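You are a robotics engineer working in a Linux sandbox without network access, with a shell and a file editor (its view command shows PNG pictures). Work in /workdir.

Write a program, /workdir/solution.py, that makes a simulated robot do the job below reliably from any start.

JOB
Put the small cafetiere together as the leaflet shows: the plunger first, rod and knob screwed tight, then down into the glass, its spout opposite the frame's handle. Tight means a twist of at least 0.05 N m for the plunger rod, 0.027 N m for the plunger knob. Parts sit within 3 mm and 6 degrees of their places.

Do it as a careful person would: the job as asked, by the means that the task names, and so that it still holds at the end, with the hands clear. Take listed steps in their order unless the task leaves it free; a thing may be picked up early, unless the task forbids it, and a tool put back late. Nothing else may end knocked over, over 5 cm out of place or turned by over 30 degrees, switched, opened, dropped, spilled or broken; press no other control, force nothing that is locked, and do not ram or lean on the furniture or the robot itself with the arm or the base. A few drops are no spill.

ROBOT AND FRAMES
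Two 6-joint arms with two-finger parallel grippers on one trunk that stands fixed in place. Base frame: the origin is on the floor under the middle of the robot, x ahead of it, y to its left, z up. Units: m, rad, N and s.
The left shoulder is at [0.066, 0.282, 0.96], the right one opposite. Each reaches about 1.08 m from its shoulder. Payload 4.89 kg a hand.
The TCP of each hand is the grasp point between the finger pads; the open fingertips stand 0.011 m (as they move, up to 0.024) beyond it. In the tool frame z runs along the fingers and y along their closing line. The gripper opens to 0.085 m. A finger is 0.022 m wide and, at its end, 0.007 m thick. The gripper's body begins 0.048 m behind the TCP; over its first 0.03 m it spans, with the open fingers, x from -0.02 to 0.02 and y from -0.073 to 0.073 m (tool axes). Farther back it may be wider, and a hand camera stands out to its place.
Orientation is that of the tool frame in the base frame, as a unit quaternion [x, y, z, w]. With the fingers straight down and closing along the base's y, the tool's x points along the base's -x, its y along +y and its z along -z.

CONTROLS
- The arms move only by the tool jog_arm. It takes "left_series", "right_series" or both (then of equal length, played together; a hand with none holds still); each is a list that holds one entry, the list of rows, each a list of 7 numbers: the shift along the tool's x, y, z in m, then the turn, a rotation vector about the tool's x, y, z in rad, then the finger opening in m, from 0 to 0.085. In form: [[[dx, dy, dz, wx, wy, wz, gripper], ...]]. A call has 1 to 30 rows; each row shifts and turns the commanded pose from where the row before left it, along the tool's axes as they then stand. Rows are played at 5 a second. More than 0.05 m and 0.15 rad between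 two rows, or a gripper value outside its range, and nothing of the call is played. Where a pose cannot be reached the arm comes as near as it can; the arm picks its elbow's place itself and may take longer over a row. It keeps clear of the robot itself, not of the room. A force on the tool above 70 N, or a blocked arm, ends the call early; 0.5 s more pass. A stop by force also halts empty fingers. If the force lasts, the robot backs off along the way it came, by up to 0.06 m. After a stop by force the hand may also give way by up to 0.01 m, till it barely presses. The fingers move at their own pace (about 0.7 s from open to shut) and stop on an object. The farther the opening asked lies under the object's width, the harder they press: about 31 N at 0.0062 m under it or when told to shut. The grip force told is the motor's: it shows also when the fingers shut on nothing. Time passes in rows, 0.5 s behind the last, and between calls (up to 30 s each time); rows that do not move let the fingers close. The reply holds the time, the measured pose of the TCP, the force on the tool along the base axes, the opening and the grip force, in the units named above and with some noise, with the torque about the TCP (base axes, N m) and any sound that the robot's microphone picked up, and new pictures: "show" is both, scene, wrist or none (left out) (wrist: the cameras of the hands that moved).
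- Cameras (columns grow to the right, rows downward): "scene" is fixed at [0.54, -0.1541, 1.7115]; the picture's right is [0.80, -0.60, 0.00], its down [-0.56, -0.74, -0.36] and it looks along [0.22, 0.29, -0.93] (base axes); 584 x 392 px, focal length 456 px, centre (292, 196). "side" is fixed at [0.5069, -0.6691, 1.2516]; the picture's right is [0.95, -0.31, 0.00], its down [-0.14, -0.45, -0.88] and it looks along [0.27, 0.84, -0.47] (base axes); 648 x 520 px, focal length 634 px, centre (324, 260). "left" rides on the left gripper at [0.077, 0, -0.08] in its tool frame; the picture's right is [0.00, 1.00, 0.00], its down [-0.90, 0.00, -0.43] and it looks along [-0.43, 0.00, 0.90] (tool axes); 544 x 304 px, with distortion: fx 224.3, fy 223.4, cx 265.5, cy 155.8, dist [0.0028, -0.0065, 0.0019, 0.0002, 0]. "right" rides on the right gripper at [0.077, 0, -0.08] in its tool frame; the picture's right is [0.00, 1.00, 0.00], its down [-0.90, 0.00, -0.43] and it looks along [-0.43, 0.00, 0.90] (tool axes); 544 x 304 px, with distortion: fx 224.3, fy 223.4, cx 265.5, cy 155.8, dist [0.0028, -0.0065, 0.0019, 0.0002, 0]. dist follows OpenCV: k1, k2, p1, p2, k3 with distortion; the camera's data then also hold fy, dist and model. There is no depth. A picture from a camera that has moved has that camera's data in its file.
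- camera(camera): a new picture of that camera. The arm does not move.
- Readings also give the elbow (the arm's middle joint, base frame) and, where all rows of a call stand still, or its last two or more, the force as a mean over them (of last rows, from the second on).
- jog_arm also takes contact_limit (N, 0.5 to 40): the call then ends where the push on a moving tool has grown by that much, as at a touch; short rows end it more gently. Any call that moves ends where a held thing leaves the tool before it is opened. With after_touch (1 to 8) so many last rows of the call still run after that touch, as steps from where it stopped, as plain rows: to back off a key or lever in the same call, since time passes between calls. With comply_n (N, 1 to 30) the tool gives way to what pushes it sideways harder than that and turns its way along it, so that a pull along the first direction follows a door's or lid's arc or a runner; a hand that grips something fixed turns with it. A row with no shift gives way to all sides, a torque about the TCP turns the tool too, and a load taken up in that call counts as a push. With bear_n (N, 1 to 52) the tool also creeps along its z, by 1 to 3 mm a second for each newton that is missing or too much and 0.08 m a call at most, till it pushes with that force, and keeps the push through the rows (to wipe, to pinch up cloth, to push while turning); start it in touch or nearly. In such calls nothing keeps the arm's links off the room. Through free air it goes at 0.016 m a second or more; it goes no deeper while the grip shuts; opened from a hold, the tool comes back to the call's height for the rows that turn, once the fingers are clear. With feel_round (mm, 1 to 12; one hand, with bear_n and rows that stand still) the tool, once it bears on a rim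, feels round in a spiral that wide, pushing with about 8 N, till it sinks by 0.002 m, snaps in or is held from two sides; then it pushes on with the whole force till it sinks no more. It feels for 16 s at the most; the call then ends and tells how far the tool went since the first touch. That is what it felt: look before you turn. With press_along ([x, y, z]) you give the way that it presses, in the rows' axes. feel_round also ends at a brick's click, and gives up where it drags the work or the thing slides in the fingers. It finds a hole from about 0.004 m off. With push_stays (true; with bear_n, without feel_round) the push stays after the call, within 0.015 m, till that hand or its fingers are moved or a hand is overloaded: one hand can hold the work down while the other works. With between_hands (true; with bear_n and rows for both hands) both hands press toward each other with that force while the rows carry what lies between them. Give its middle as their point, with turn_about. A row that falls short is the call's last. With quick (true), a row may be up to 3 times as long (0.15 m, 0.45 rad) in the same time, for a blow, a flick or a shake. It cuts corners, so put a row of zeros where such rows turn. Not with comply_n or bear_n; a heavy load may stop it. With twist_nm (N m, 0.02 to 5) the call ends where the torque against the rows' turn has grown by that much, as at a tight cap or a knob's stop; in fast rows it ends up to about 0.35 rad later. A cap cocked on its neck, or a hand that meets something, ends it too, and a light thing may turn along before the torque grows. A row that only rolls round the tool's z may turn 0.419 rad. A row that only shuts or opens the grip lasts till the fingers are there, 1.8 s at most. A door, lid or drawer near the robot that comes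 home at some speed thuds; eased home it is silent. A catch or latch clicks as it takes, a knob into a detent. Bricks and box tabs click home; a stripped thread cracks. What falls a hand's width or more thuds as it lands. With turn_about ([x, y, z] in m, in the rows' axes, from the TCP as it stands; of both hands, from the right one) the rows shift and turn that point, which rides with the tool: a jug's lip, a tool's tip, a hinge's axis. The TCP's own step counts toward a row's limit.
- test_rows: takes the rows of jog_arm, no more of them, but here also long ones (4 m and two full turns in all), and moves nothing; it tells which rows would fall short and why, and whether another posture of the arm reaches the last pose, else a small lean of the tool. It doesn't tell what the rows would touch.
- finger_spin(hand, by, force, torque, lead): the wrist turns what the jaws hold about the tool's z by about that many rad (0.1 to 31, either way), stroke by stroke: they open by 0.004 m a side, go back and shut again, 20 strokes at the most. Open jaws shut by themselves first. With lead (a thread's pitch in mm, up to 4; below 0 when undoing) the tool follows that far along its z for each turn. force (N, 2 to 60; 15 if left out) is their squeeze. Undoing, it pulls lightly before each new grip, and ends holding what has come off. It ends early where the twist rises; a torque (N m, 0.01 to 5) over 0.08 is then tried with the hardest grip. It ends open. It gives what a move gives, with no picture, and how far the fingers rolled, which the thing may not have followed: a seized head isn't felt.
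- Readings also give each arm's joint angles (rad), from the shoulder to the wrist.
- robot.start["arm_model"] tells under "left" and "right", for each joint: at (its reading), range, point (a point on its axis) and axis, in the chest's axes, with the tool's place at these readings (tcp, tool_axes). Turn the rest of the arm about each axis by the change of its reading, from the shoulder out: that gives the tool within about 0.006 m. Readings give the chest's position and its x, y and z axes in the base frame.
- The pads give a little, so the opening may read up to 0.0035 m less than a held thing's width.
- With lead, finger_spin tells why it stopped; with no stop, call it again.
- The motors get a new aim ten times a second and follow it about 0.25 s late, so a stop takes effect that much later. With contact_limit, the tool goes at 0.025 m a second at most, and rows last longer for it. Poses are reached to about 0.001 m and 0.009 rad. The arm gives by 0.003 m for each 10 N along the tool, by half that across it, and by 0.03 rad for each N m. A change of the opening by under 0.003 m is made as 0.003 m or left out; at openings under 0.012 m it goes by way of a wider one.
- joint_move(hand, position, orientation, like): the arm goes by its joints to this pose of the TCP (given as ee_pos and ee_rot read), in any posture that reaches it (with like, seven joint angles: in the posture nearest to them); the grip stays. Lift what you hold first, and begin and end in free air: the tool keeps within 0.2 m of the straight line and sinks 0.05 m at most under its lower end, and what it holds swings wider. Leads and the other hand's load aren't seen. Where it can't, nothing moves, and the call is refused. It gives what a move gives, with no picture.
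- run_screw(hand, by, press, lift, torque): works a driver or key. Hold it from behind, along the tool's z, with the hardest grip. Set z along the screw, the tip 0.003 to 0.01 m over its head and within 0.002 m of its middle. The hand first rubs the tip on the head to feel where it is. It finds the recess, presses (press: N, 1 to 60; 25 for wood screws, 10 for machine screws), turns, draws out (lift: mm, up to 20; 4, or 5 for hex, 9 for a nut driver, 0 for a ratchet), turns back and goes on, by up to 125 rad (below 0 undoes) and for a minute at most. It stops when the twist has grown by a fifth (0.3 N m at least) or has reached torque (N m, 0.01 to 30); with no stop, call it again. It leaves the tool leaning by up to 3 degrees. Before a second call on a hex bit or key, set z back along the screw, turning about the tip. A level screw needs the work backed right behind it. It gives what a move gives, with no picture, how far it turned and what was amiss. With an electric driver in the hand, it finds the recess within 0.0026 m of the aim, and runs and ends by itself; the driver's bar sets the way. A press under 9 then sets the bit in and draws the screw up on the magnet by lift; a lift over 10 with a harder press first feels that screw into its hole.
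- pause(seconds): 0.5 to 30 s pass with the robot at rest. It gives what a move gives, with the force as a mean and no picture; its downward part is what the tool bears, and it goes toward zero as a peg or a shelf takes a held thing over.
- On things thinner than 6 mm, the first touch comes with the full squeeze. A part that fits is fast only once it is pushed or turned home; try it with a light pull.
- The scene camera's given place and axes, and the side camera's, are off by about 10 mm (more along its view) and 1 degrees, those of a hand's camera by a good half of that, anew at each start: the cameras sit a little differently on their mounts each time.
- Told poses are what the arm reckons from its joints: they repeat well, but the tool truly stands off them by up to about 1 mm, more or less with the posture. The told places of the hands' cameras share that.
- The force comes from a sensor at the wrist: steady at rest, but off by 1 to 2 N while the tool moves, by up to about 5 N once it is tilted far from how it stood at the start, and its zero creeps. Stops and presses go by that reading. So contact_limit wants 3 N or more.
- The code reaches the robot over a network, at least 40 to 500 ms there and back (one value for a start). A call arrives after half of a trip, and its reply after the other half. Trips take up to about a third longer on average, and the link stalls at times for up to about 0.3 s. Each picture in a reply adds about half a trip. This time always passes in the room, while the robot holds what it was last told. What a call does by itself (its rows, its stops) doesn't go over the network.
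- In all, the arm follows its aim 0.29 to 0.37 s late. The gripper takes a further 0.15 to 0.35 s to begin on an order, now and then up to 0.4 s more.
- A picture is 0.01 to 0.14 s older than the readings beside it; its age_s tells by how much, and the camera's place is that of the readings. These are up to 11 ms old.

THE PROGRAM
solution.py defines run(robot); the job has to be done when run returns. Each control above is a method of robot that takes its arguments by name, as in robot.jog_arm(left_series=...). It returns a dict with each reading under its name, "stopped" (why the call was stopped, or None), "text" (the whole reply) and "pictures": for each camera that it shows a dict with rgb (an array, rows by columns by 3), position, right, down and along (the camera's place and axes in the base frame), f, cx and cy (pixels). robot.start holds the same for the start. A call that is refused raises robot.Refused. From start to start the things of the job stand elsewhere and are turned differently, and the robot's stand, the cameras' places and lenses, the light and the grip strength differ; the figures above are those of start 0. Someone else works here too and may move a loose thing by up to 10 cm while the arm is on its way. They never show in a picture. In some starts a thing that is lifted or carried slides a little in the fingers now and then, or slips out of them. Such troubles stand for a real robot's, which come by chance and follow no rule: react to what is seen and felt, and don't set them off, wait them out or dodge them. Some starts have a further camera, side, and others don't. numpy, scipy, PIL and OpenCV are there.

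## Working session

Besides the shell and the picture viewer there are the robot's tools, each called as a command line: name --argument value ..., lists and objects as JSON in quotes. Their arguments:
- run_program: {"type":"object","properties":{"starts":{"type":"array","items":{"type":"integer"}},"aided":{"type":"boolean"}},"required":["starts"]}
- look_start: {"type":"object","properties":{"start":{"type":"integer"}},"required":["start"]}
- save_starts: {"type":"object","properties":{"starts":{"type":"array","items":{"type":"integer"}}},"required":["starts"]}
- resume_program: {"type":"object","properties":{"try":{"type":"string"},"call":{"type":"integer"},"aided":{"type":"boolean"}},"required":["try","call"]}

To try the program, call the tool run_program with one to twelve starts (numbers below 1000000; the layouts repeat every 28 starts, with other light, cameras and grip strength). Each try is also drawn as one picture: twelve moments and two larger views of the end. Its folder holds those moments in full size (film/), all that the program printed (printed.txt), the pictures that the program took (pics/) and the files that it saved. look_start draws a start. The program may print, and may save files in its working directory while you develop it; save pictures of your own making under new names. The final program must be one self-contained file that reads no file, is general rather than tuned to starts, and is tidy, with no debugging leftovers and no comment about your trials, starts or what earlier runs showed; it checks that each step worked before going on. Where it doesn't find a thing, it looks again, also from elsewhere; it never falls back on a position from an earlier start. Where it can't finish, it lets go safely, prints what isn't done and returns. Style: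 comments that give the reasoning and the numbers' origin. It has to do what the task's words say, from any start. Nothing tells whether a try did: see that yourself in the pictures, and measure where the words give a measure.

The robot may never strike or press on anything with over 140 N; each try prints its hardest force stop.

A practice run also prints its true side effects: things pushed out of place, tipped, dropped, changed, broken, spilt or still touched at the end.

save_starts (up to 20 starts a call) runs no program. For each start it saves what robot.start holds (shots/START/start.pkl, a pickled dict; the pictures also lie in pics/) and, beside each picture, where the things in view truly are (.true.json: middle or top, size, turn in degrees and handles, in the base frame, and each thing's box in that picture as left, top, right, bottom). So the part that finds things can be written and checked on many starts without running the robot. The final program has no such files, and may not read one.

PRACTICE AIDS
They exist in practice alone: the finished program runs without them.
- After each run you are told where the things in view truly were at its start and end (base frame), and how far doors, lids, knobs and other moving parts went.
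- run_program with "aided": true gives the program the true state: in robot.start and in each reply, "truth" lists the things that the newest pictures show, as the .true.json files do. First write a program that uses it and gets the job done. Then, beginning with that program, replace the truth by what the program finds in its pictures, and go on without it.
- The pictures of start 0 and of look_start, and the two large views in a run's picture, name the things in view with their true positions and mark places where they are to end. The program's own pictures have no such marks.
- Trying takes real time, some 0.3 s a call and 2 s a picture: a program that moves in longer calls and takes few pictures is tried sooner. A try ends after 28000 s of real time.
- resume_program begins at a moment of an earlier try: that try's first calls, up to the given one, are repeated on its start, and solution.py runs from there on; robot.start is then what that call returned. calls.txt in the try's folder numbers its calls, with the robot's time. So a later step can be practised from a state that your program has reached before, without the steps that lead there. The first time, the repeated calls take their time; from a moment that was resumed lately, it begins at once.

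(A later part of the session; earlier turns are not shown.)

run_program --starts '[152,153,154,155,156,157,158,159,160,161,162,163]' --aided true

```text
start 152: the program ran to its end; ended at 883 s after 373 calls; force stops 0; side effects: none; picture: runs/023_start152/film.png
truly, at the start (base frame, m): cafetiere frame middle [0.913, 0.142, 0.785], turned -5.0 degrees; cafetiere glass middle [0.736, 0.314, 0.805], turned 70.0 degrees; cross plate middle [0.745, 0.184, 0.753], turned -118.0 degrees; fine filter middle [0.874, -0.207, 0.769], turned 89.0 degrees; coarse filter middle [0.874, -0.289, 0.769], turned 89.0 degrees; spiral plate middle [0.875, -0.125, 0.771], turned 89.0 degrees; lid strainer middle [0.68, -0.147, 0.752], turned -167.0 degrees; domed lid middle [0.966, -0.023, 0.752], turned 148.0 degrees; plunger rod middle [0.954, -0.293, 0.818], turned 89.0 degrees; plunger knob middle [0.728, -0.01, 0.751], turned -35.0 degrees; ring burr middle [0.77, -0.49, 0.752], turned 90.0 degrees
truly, at the end (base frame, m): cafetiere frame middle [0.914, 0.142, 0.785], turned -6.0 degrees; cafetiere glass middle [0.891, 0.144, 0.813], turned -5.0 degrees; cross plate middle [0.89, 0.145, 0.765], turned -100.0 degrees; fine filter middle [0.89, 0.145, 0.759], turned 70.0 degrees; coarse filter middle [0.89, 0.145, 0.762], turned 99.0 degrees; spiral plate middle [0.89, 0.145, 0.767], turned 85.0 degrees; lid strainer middle [0.89, 0.144, 0.878], turned -60.0 degrees; domed lid middle [0.89, 0.145, 0.892], turned -121.0 degrees; plunger rod middle [0.89, 0.145, 0.844], turned 121.0 degrees; plunger knob middle [0.89, 0.145, 0.921], turned 55.0 degrees
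Could not lay the cross plate out: the cross plate is not where it was.
The cafetiere is together.

start 153: the program ran to its end; ended at 910 s after 382 calls; force stops 0; side effects: none; picture: runs/023_start153/film.png
truly, at the start (base frame, m): cafetiere frame middle [0.937, 0.488, 0.785], turned -153.0 degrees; cafetiere glass middle [0.8, 0.174, 0.805], turned -7.0 degrees; cross plate middle [0.893, 0.176, 0.753], turned 6.0 degrees; fine filter middle [0.847, -0.02, 0.769], turned 85.0 degrees; coarse filter middle [0.84, -0.102, 0.769], turned 85.0 degrees; spiral plate middle [0.854, 0.062, 0.771], turned 85.0 degrees; lid strainer middle [0.919, 0.279, 0.752], turned 53.0 degrees; domed lid middle [1.009, 0.085, 0.752], turned -36.0 degrees; plunger rod middle [0.92, -0.112, 0.818], turned 85.0 degrees; plunger knob middle [0.773, 0.441, 0.751], turned -135.0 degrees
truly, at the end (base frame, m): cafetiere frame middle [0.938, 0.488, 0.785], turned -154.0 degrees; cafetiere glass middle [0.959, 0.497, 0.813], turned -154.0 degrees; cross plate middle [0.96, 0.498, 0.765], turned 121.0 degrees; fine filter middle [0.959, 0.498, 0.759], turned -25.0 degrees; coarse filter middle [0.959, 0.498, 0.762], turned 8.0 degrees; spiral plate middle [0.959, 0.498, 0.767], turned -37.0 degrees; lid strainer middle [0.959, 0.498, 0.878], turned 73.0 degrees; domed lid middle [0.96, 0.499, 0.892], turned -8.0 degrees; plunger rod middle [0.96, 0.498, 0.844], turned 12.0 degrees; plunger knob middle [0.96, 0.498, 0.921], turned -122.0 degrees
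The cafetiere is together.

start 154: the program ran to its end; ended at 739 s after 361 calls; force stops 0; side effects: none; picture: runs/023_start154/film.png
truly, at the start (base frame, m): cafetiere frame middle [0.872, 0.28, 0.785], turned 139.0 degrees; cafetiere glass middle [0.739, 0.412, 0.805], turned 11.0 degrees; cross plate middle [0.843, 0.436, 0.753], turned -179.0 degrees; fine filter middle [0.836, 0.058, 0.769], turned 83.0 degrees; coarse filter middle [0.826, -0.024, 0.769], turned 83.0 degrees; spiral plate middle [0.847, 0.139, 0.771], turned 83.0 degrees; lid strainer middle [0.738, -0.187, 0.752], turned 4.0 degrees; domed lid middle [0.694, 0.16, 0.752], turned -2.0 degrees; plunger rod middle [0.905, -0.037, 0.818], turned 83.0 degrees; plunger knob middle [0.672, 0.338, 0.751], turned 175.0 degrees; ring burr middle [0.72, -0.34, 0.752], turned 90.0 degrees; crank knob middle [0.82, -0.33, 0.757], turned 90.0 degrees; drying rack middle [0.874, 0.053, 0.758], turned -97.0 degrees; grounds drawer middle [0.721, -0.44, 0.76], turned -90.0 degrees
truly, at the end (base frame, m): cafetiere frame middle [0.871, 0.28, 0.785], turned 138.0 degrees; cafetiere glass middle [0.887, 0.265, 0.813], turned 137.0 degrees; cross plate middle [0.887, 0.265, 0.765], turned -31.0 degrees; fine filter middle [0.887, 0.265, 0.759], turned -83.0 degrees; coarse filter middle [0.887, 0.265, 0.762], turned -93.0 degrees; spiral plate middle [0.887, 0.265, 0.767], turned -120.0 degrees; lid strainer middle [0.887, 0.265, 0.878], turned -47.0 degrees; domed lid middle [0.887, 0.265, 0.892], turned -60.0 degrees; plunger rod middle [0.887, 0.265, 0.844], turned -137.0 degrees; plunger knob middle [0.887, 0.265, 0.921], turned 117.0 degrees; crank middle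 [0.665, -0.579, 0.752], turned -90.0 degrees; grounds drawer middle [0.721, -0.44, 0.76], turned -90.0 degrees
The cafetiere is together.

start 155: the program ran to its end; ended at 836 s after 386 calls; force stops 0; side effects: none; picture: runs/023_start155/film.png
truly, at the start (base frame, m): cafetiere frame middle [0.936, 0.189, 0.785], turned -26.0 degrees; cafetiere glass middle [0.678, 0.326, 0.805], turned 28.0 degrees; cross plate middle [0.774, 0.126, 0.753], turned -151.0 degrees; fine filter middle [0.792, -0.125, 0.769], turned 90.0 degrees; coarse filter middle [0.792, -0.207, 0.769], turned 90.0 degrees; spiral plate middle [0.792, -0.043, 0.771], turned 90.0 degrees; lid strainer middle [0.973, 0.001, 0.752], turned -131.0 degrees; domed lid middle [0.695, -0.063, 0.752], turned 120.0 degrees; plunger rod middle [0.872, -0.21, 0.818], turned 90.0 degrees; plunger knob middle [0.799, 0.277, 0.751], turned -156.0 degrees
truly, at the end (base frame, m): cafetiere frame middle [0.935, 0.189, 0.785], turned -26.0 degrees; cafetiere glass middle [0.914, 0.199, 0.813], turned -25.0 degrees; cross plate middle [0.914, 0.199, 0.765], turned -136.0 degrees; fine filter middle [0.915, 0.199, 0.759], turned 87.0 degrees; coarse filter middle [0.915, 0.199, 0.762], turned 118.0 degrees; spiral plate middle [0.915, 0.2, 0.767], turned 117.0 degrees; lid strainer middle [0.914, 0.2, 0.878], turned -21.0 degrees; domed lid middle [0.914, 0.2, 0.892], turned -129.0 degrees; plunger rod middle [0.914, 0.199, 0.844], turned 125.0 degrees; plunger knob middle [0.914, 0.199, 0.921], turned -42.0 degrees
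Could not lay the cross plate out: the cross plate is not where it was.
The cafetiere is together.

start 156: the program ran to its end; ended at 797 s after 384 calls; force stops 0; side effects: none; picture: runs/023_start156/film.png
truly, at the start (base frame, m): cafetiere frame middle [0.869, 0.11, 0.785], turned -54.0 degrees; cafetiere glass middle [0.806, 0.296, 0.805], turned -54.0 degrees; cross plate middle [0.719, 0.146, 0.753], turned 68.0 degrees; fine filter middle [0.734, -0.231, 0.769], turned 101.0 degrees; coarse filter middle [0.749, -0.311, 0.769], turned 101.0 degrees; spiral plate middle [0.719, -0.15, 0.771], turned 101.0 degrees; lid strainer middle [0.726, 0.017, 0.752], turned -130.0 degrees; domed lid middle [0.933, -0.061, 0.752], turned 52.0 degrees; plunger rod middle [0.828, -0.299, 0.818], turned 101.0 degrees; plunger knob middle [0.629, -0.081, 0.751], turned 43.0 degrees; drying rack middle [0.771, -0.224, 0.758], turned -79.0 degrees; ring burr middle [0.72, -0.49, 0.752], turned 90.0 degrees; crank knob middle [0.82, -0.48, 0.757], turned 90.0 degrees; grounds drawer middle [0.721, -0.59, 0.76], turned -90.0 degrees; bean hopper middle [0.88, -0.58, 0.763], turned 90.0 degrees
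truly, at the end (base frame, m): cafetiere frame middle [0.869, 0.11, 0.785], turned -54.0 degrees; cafetiere glass middle [0.856, 0.128, 0.813], turned -53.0 degrees; cross plate middle [0.856, 0.128, 0.765], turned -103.0 degrees; fine filter middle [0.855, 0.128, 0.759], turned -102.0 degrees; coarse filter middle [0.856, 0.129, 0.762], turned -39.0 degrees; spiral plate middle [0.856, 0.129, 0.767], turned -72.0 degrees; lid strainer middle [0.856, 0.128, 0.878], turned 49.0 degrees; domed lid middle [0.855, 0.128, 0.892], turned -118.0 degrees; plunger rod middle [0.856, 0.128, 0.844], turned -35.0 degrees; plunger knob middle [0.856, 0.128, 0.921], turned -120.0 degrees; ring burr middle [0.72, -0.49, 0.752], turned 90.0 degrees
Could not screw the plunger rod tight: the plunger rod turns without getting tight.
The cafetiere is together.

start 157: the program ran to its end; ended at 1053 s after 453 calls; force stops 0; side effects: none; picture: runs/023_start157/film.png
truly, at the start (base frame, m): cafetiere frame middle [0.896, 0.092, 0.785], turned -113.0 degrees; cafetiere glass middle [0.795, 0.249, 0.805], turned -18.0 degrees; cross plate middle [0.966, -0.167, 0.753], turned -136.0 degrees; fine filter middle [0.701, -0.129, 0.769], turned 71.0 degrees; coarse filter middle [0.674, -0.206, 0.769], turned 71.0 degrees; spiral plate middle [0.728, -0.052, 0.771], turned 71.0 degrees; lid strainer middle [0.802, -0.113, 0.77], turned -34.0 degrees; domed lid middle [0.724, -0.344, 0.752], turned -100.0 degrees; plunger rod middle [0.748, -0.236, 0.818], turned 71.0 degrees; plunger knob middle [0.717, 0.09, 0.751], turned 11.0 degrees; drying rack middle [0.737, -0.142, 0.758], turned -109.0 degrees; ring burr middle [0.72, -0.49, 0.752], turned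 90.0 degrees; crank knob middle [0.82, -0.48, 0.757], turned 90.0 degrees; grounds drawer middle [0.721, -0.59, 0.76], turned -90.0 degrees
truly, at the end (base frame, m): cafetiere frame middle [0.896, 0.092, 0.785], turned -114.0 degrees; cafetiere glass middle [0.905, 0.113, 0.813], turned -114.0 degrees; cross plate middle [0.905, 0.113, 0.765], turned -52.0 degrees; fine filter middle [0.906, 0.113, 0.759], turned 79.0 degrees; coarse filter middle [0.906, 0.113, 0.762], turned 95.0 degrees; spiral plate middle [0.906, 0.114, 0.767], turned 17.0 degrees; lid strainer middle [0.905, 0.113, 0.878], turned 51.0 degrees; domed lid middle [0.905, 0.113, 0.892], turned -55.0 degrees; plunger rod middle [0.905, 0.113, 0.844], turned 83.0 degrees; plunger knob middle [0.905, 0.113, 0.921], turned 84.0 degrees; ring burr middle [0.72, -0.49, 0.752], turned 90.0 degrees
Could not screw the plunger rod tight: the plunger rod turns without getting tight.
Could not screw the plunger rod tight: the plunger rod turns without getting tight.
Could not put the domed lid on: the right hand did not get where it was sent (stopped in row 5 (right hand): the held thing left the tool; the commanded pose is now the measured one).
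The cafetiere is together.

start 158: the program ran to its end; ended at 1051 s after 398 calls; force stops 0; side effects: none; picture: runs/023_start158/film.png
truly, at the start (base frame, m): cafetiere frame middle [0.82, 0.166, 0.785], turned 174.0 degrees; cafetiere glass middle [0.664, 0.437, 0.805], turned -156.0 degrees; cross plate middle [0.879, -0.119, 0.753], turned 178.0 degrees; fine filter middle [0.696, -0.076, 0.769], turned 80.0 degrees; coarse filter middle [0.682, -0.157, 0.769], turned 80.0 degrees; spiral plate middle [0.709, 0.005, 0.771], turned 80.0 degrees; lid strainer middle [0.629, 0.251, 0.752], turned -52.0 degrees; domed lid middle [0.679, 0.116, 0.752], turned 60.0 degrees; plunger rod middle [0.76, -0.173, 0.818], turned 80.0 degrees; plunger knob middle [0.932, 0.206, 0.751], turned 43.0 degrees; drying rack middle [0.733, -0.083, 0.758], turned -100.0 degrees; ring burr middle [0.72, -0.39, 0.752], turned 90.0 degrees
truly, at the end (base frame, m): cafetiere frame middle [0.82, 0.166, 0.785], turned 174.0 degrees; cafetiere glass middle [0.843, 0.163, 0.813], turned 175.0 degrees; cross plate middle [0.842, 0.163, 0.765], turned -44.0 degrees; fine filter middle [0.843, 0.163, 0.759], turned 169.0 degrees; coarse filter middle [0.843, 0.163, 0.762], turned -146.0 degrees; spiral plate middle [0.843, 0.163, 0.767], turned -129.0 degrees; lid strainer middle [0.842, 0.164, 0.878], turned 78.0 degrees; domed lid middle [0.842, 0.164, 0.892], turned -162.0 degrees; plunger rod middle [0.842, 0.163, 0.844], turned -163.0 degrees; plunger knob middle [0.842, 0.163, 0.921], turned 176.0 degrees; grounds drawer middle [0.721, -0.49, 0.76], turned -90.0 degrees; crank middle [0.665, -0.629, 0.752], turned -90.0 degrees; ring burr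 middle [0.72, -0.39, 0.752], turned 90.0 degrees
Could not lay the cross plate out: the cross plate is not where it was.
Could not screw the plunger rod tight: the plunger knob is not where it was.
Could not put the domed lid on: the domed lid slipped out of the fingers.
The cafetiere is together.

start 159: the program ran to its end; ended at 930 s after 376 calls; force stops 0; side effects: none; picture: runs/023_start159/film.png
truly, at the start (base frame, m): cafetiere frame middle [0.886, 0.066, 0.785], turned 179.0 degrees; cafetiere glass middle [0.848, 0.276, 0.805], turned 133.0 degrees; cross plate middle [0.698, -0.223, 0.753], turned -127.0 degrees; fine filter middle [0.792, -0.225, 0.769], turned 90.0 degrees; coarse filter middle [0.792, -0.307, 0.769], turned 90.0 degrees; spiral plate middle [0.792, -0.143, 0.771], turned 90.0 degrees; lid strainer middle [0.975, -0.074, 0.752], turned 43.0 degrees; domed lid middle [0.7, -0.102, 0.752], turned -145.0 degrees; plunger rod middle [0.872, -0.31, 0.818], turned 90.0 degrees; plunger knob middle [0.696, -0.009, 0.751], turned 51.0 degrees; ring burr middle [0.77, -0.54, 0.752], turned 90.0 degrees
truly, at the end (base frame, m): cafetiere frame middle [0.886, 0.066, 0.785], turned 179.0 degrees; cafetiere glass middle [0.909, 0.067, 0.813], turned 178.0 degrees; cross plate middle [0.909, 0.066, 0.765], turned -7.0 degrees; fine filter middle [0.91, 0.066, 0.759], turned -150.0 degrees; coarse filter middle [0.91, 0.066, 0.762], turned -121.0 degrees; spiral plate middle [0.909, 0.067, 0.767], turned -150.0 degrees; lid strainer middle [0.909, 0.066, 0.878], turned -100.0 degrees; domed lid middle [0.909, 0.066, 0.892], turned 71.0 degrees; plunger rod middle [0.909, 0.066, 0.844], turned -115.0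 degrees; plunger knob middle [0.909, 0.066, 0.921], turned -69.0 degrees
The cafetiere is together.

start 160: the program ran to its end; ended at 1012 s after 400 calls; force stops 0; side effects: none; picture: runs/023_start160/film.png
truly, at the start (base frame, m): cafetiere frame middle [0.894, 0.103, 0.785], turned 141.0 degrees; cafetiere glass middle [0.712, 0.313, 0.805], turned 24.0 degrees; cross plate middle [0.759, 0.05, 0.753], turned 51.0 degrees; fine filter middle [0.757, -0.176, 0.769], turned 68.0 degrees; coarse filter middle [0.726, -0.252, 0.769], turned 68.0 degrees; spiral plate middle [0.787, -0.1, 0.771], turned 68.0 degrees; lid strainer middle [0.632, 0.116, 0.752], turned 158.0 degrees; domed lid middle [0.922, -0.115, 0.763], turned -52.0 degrees; plunger rod middle [0.799, -0.285, 0.818], turned 68.0 degrees; plunger knob middle [0.772, 0.222, 0.751], turned -46.0 degrees; ring burr middle [0.72, -0.49, 0.752], turned 90.0 degrees; drying rack middle [0.792, -0.19, 0.758], turned -112.0 degrees; crank knob middle [0.82, -0.48, 0.757], turned 90.0 degrees; grounds drawer middle [0.721, -0.59, 0.76], turned -90.0 degrees; bean hopper middle [0.88, -0.58, 0.763], turned 90.0 degrees
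truly, at the end (base frame, m): cafetiere frame middle [0.894, 0.103, 0.785], turned 141.0 degrees; cafetiere glass middle [0.713, 0.311, 0.805], turned 23.0 degrees; cross plate middle [0.713, 0.309, 0.859], turned 91.0 degrees; fine filter middle [0.713, 0.311, 0.853], turned 106.0 degrees; coarse filter middle [0.713, 0.31, 0.856], turned 108.0 degrees; spiral plate middle [0.713, 0.309, 0.86], turned 109.0 degrees; lid strainer middle [0.716, 0.297, 0.89], turned -29.0 degrees; domed lid middle [0.718, 0.291, 0.903], turned 175.0 degrees; plunger rod middle [0.721, 0.281, 0.932], turned 88.0 degrees; plunger knob middle [0.728, 0.253, 1.004], turned 78.0 degrees; ring burr middle [0.72, -0.49, 0.752], turned 90.0 degrees
Could not set the glass into the frame, spout opposite the handle: the left hand did not get where it was sent (stopped in row 6 (left hand): the held thing left the tool; the commanded pose is now the measured one).
Could not set the glass into the frame, spout opposite the handle: cannot find the cafetiere glass.
Could not set the glass into the frame, spout opposite the handle: cannot find the cafetiere glass.
Could not set the glass into the frame, spout opposite the handle: cannot find the cafetiere glass.
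Could not set the glass into the frame, spout opposite the handle: cannot find the cafetiere glass.
Not done: set the glass into the frame, spout opposite the handle.

start 161: the program ran to its end; ended at 771 s after 349 calls; force stops 0; side effects: none; picture: runs/023_start161/film.png
truly, at the start (base frame, m): cafetiere frame middle [0.748, 0.051, 0.785], turned -10.0 degrees; cafetiere glass middle [0.935, 0.261, 0.805], turned -110.0 degrees; cross plate middle [0.694, 0.205, 0.753], turned -18.0 degrees; fine filter middle [0.703, -0.259, 0.769], turned 93.0 degrees; coarse filter middle [0.707, -0.341, 0.769], turned 93.0 degrees; spiral plate middle [0.7, -0.178, 0.771], turned 93.0 degrees; lid strainer middle [0.829, -0.111, 0.755], turned 96.0 degrees; domed lid middle [0.928, -0.198, 0.752], turned -168.0 degrees; plunger rod middle [0.787, -0.341, 0.818], turned 93.0 degrees; plunger knob middle [0.744, -0.033, 0.751], turned -152.0 degrees; drying rack middle [0.741, -0.258, 0.758], turned -87.0 degrees; ring burr middle [0.72, -0.54, 0.752], turned 90.0 degrees; crank knob middle [0.82, -0.53, 0.757], turned 90.0 degrees; grounds drawer middle [0.721, -0.64, 0.76], turned -90.0 degrees; bean hopper middle [0.88, -0.63, 0.763], turned 90.0 degrees
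truly, at the end (base frame, m): cafetiere frame middle [0.748, 0.052, 0.785], turned -11.0 degrees; cafetiere glass middle [0.726, 0.056, 0.813], turned -10.0 degrees; cross plate middle [0.726, 0.055, 0.765], turned -160.0 degrees; fine filter middle [0.726, 0.056, 0.759], turned -37.0 degrees; coarse filter middle [0.727, 0.056, 0.762], turned -37.0 degrees; spiral plate middle [0.727, 0.056, 0.767], turned -24.0 degrees; lid strainer middle [0.726, 0.056, 0.878], turned 74.0 degrees; domed lid middle [0.727, 0.055, 0.892], turned -176.0 degrees; plunger rod middle [0.726, 0.055, 0.844], turned -15.0 degrees; plunger knob middle [0.726, 0.055, 0.921], turned -105.0 degrees; ring burr middle [0.72, -0.54, 0.752], turned 90.0 degrees
The cafetiere is together.

start 162: the program ran to its end; ended at 960 s after 430 calls; force stops 0; side effects: none; picture: runs/023_start162/film.png
truly, at the start (base frame, m): cafetiere frame middle [0.907, 0.241, 0.785], turned 57.0 degrees; cafetiere glass middle [0.678, 0.18, 0.805], turned -7.0 degrees; cross plate middle [0.89, 0.068, 0.753], turned 121.0 degrees; fine filter middle [0.742, -0.125, 0.769], turned 90.0 degrees; coarse filter middle [0.742, -0.207, 0.769], turned 90.0 degrees; spiral plate middle [0.742, -0.043, 0.771], turned 90.0 degrees; lid strainer middle [0.9, -0.248, 0.752], turned -92.0 degrees; domed lid middle [0.656, -0.127, 0.752], turned 166.0 degrees; plunger rod middle [0.822, -0.21, 0.818], turned 90.0 degrees; plunger knob middle [0.8, 0.358, 0.751], turned 38.0 degrees; ring burr middle [0.72, -0.44, 0.752], turned 90.0 degrees
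truly, at the end (base frame, m): cafetiere frame middle [0.907, 0.242, 0.785], turned 56.0 degrees; cafetiere glass middle [0.895, 0.223, 0.813], turned 56.0 degrees; cross plate middle [0.895, 0.222, 0.765], turned -33.0 degrees; fine filter middle [0.895, 0.223, 0.759], turned -39.0 degrees; coarse filter middle [0.895, 0.223, 0.762], turned -99.0 degrees; spiral plate middle [0.895, 0.223, 0.767], turned -134.0 degrees; lid strainer middle [0.895, 0.222, 0.878], turned -155.0 degrees; domed lid middle [0.894, 0.222, 0.892], turned 51.0 degrees; plunger rod middle [0.895, 0.222, 0.844], turned -102.0 degrees; plunger knob middle [0.895, 0.222, 0.921], turned -65.0 degrees; ring burr middle [0.72, -0.44, 0.752], turned 90.0 degrees; grounds drawer middle [0.721, -0.54, 0.76], turned -90.0 degrees
Could not screw the plunger rod tight: the plunger rod turns without getting tight.
Could not put the plunger knob on: the plunger knob is not where it was.
Could not screw the plunger knob tight: the cafetiere glass is not where it was.
The cafetiere is together.

start 163: the program ran to its end; ended at 1128 s after 476 calls; force stops 0; side effects: none; picture: runs/023_start163/film.png
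truly, at the start (base frame, m): cafetiere frame middle [0.871, 0.13, 0.785], turned -114.0 degrees; cafetiere glass middle [0.944, 0.273, 0.805], turned 139.0 degrees; cross plate middle [0.648, -0.135, 0.753], turned 70.0 degrees; fine filter middle [0.745, -0.165, 0.769], turned 91.0 degrees; coarse filter middle [0.746, -0.247, 0.769], turned 91.0 degrees; spiral plate middle [0.745, -0.083, 0.771], turned 91.0 degrees; lid strainer middle [0.712, 0.191, 0.752], turned -13.0 degrees; domed lid middle [0.634, 0.048, 0.752], turned 44.0 degrees; plunger rod middle [0.826, -0.25, 0.818], turned 91.0 degrees; plunger knob middle [0.745, 0.345, 0.751], turned 41.0 degrees; drying rack middle [0.783, -0.165, 0.758], turned -89.0 degrees; ring burr middle [0.72, -0.44, 0.752], turned 90.0 degrees; crank knob middle [0.82, -0.43, 0.757], turned 90.0 degrees; grounds drawer middle [0.721, -0.54, 0.76], turned -90.0 degrees
truly, at the end (base frame, m): cafetiere frame middle [0.871, 0.13, 0.785], turned -114.0 degrees; cafetiere glass middle [0.952, 0.294, 0.805], turned 123.0 degrees; cross plate middle [0.952, 0.292, 0.859], turned -152.0 degrees; fine filter middle [0.951, 0.295, 0.853], turned -148.0 degrees; coarse filter middle [0.952, 0.294, 0.856], turned -111.0 degrees; spiral plate middle [0.952, 0.292, 0.86], turned -101.0 degrees; lid strainer middle [0.953, 0.277, 0.89], turned 86.0 degrees; domed lid middle [0.953, 0.271, 0.903], turned -83.0 degrees; plunger rod middle [0.954, 0.259, 0.93], turned -123.0 degrees; plunger knob middle [0.957, 0.226, 1.0], turned -161.0 degrees; ring burr middle [0.72, -0.44, 0.752], turned 90.0 degrees; grounds drawer middle [0.721, -0.54, 0.76], turned -90.0 degrees
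Could not put the spiral plate on: the right hand did not get where it was sent (stopped in row 5 (right hand): the held thing left the tool; the commanded pose is now the measured one).
Could not set the glass into the frame, spout opposite the handle: the left hand did not get where it was sent (stopped in row 7 (left hand): the held thing left the tool; the commanded pose is now the measured one).
Could not set the glass into the frame, spout opposite the handle: the cafetiere glass is not where it was.
Could not set the glass into the frame, spout opposite the handle: the cafetiere glass is not where it was.
Could not set the glass into the frame, spout opposite the handle: the cafetiere glass is not where it was.
Could not set the glass into the frame, spout opposite the handle: the cafetiere glass is not where it was.
Not done: set the glass into the frame, spout opposite the handle.
```

```bash
cd /workdir; ls; ls runs | tail -15; wc -l src/*.py; ls runs/023_start160 runs/023_start160/film
```

```text
__pycache__
dev
pics
runs
shots
solution.py
src
start0
tools
view
022_start149
022_start150
022_start151
023_start152
023_start153
023_start154
023_start155
023_start156
023_start157
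023_start158
023_start159
023_start160
023_start161
023_start162
023_start163
   272 src/a_geometry.py
   196 src/b_vision.py
   319 src/c_scene.py
   230 src/d_arm.py
   178 src/e_plan.py
   589 src/f_job.py
  1784 total
runs/023_start160:
calls.txt
film
film.png
log.txt
pics
printed.txt
solution.py
v000.pkl
v001.pkl
v002.pkl
v003.pkl
v004.pkl
v007.pkl
v009.pkl
v015.pkl
v018.pkl
v020.pkl
v045.pkl
v047.pkl
v049.pkl
v055.pkl
v058.pkl
v060.pkl
v069.pkl
v071.pkl
v073.pkl
v079.pkl
v082.pkl
v084.pkl
v092.pkl
v094.pkl
v096.pkl
v102.pkl
v105.pkl
v107.pkl
v120.pkl
v123.pkl
v125.pkl
v148.pkl
v150.pkl
v152.pkl
v172.pkl
v174.pkl
v176.pkl
v182.pkl
v185.pkl
v187.pkl
v200.pkl
v203.pkl
v205.pkl
v211.pkl
v214.pkl
v216.pkl
v230.pkl
v233.pkl
v235.pkl
v241.pkl
v244.pkl
v246.pkl
v259.pkl
v262.pkl
v264.pkl
v298.pkl
v300.pkl
v302.pkl
v307.pkl
v310.pkl
v312.pkl
v323.pkl
v325.pkl
v327.pkl
v329.pkl
v331.pkl
v333.pkl
v335.pkl
v341.pkl
v345.pkl
v346.pkl
v347.pkl
v348.pkl
v349.pkl
v350.pkl
v351.pkl
v352.pkl
v353.pkl
v354.pkl
v355.pkl
v356.pkl
v359.pkl
v360.pkl
v361.pkl
v362.pkl
v363.pkl
v364.pkl
v365.pkl
v366.pkl
v367.pkl
v368.pkl
v369.pkl
v370.pkl
v373.pkl
v374.pkl
v375.pkl
v376.pkl
v377.pkl
v378.pkl
v379.pkl
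v380.pkl
v381.pkl
v382.pkl
v383.pkl
v384.pkl
v387.pkl
v388.pkl
v389.pkl
v390.pkl
v391.pkl
v392.pkl
v393.pkl
v394.pkl
v395.pkl
v396.pkl
v397.pkl
v398.pkl

runs/023_start160/film:
00_0s.png
01_61s.png
02_85s.png
03_129s.png
04_179s.png
05_251s.png
06_316s.png
07_439s.png
08_604s.png
09_790s.png
10_879s.png
11_1012s.png
```

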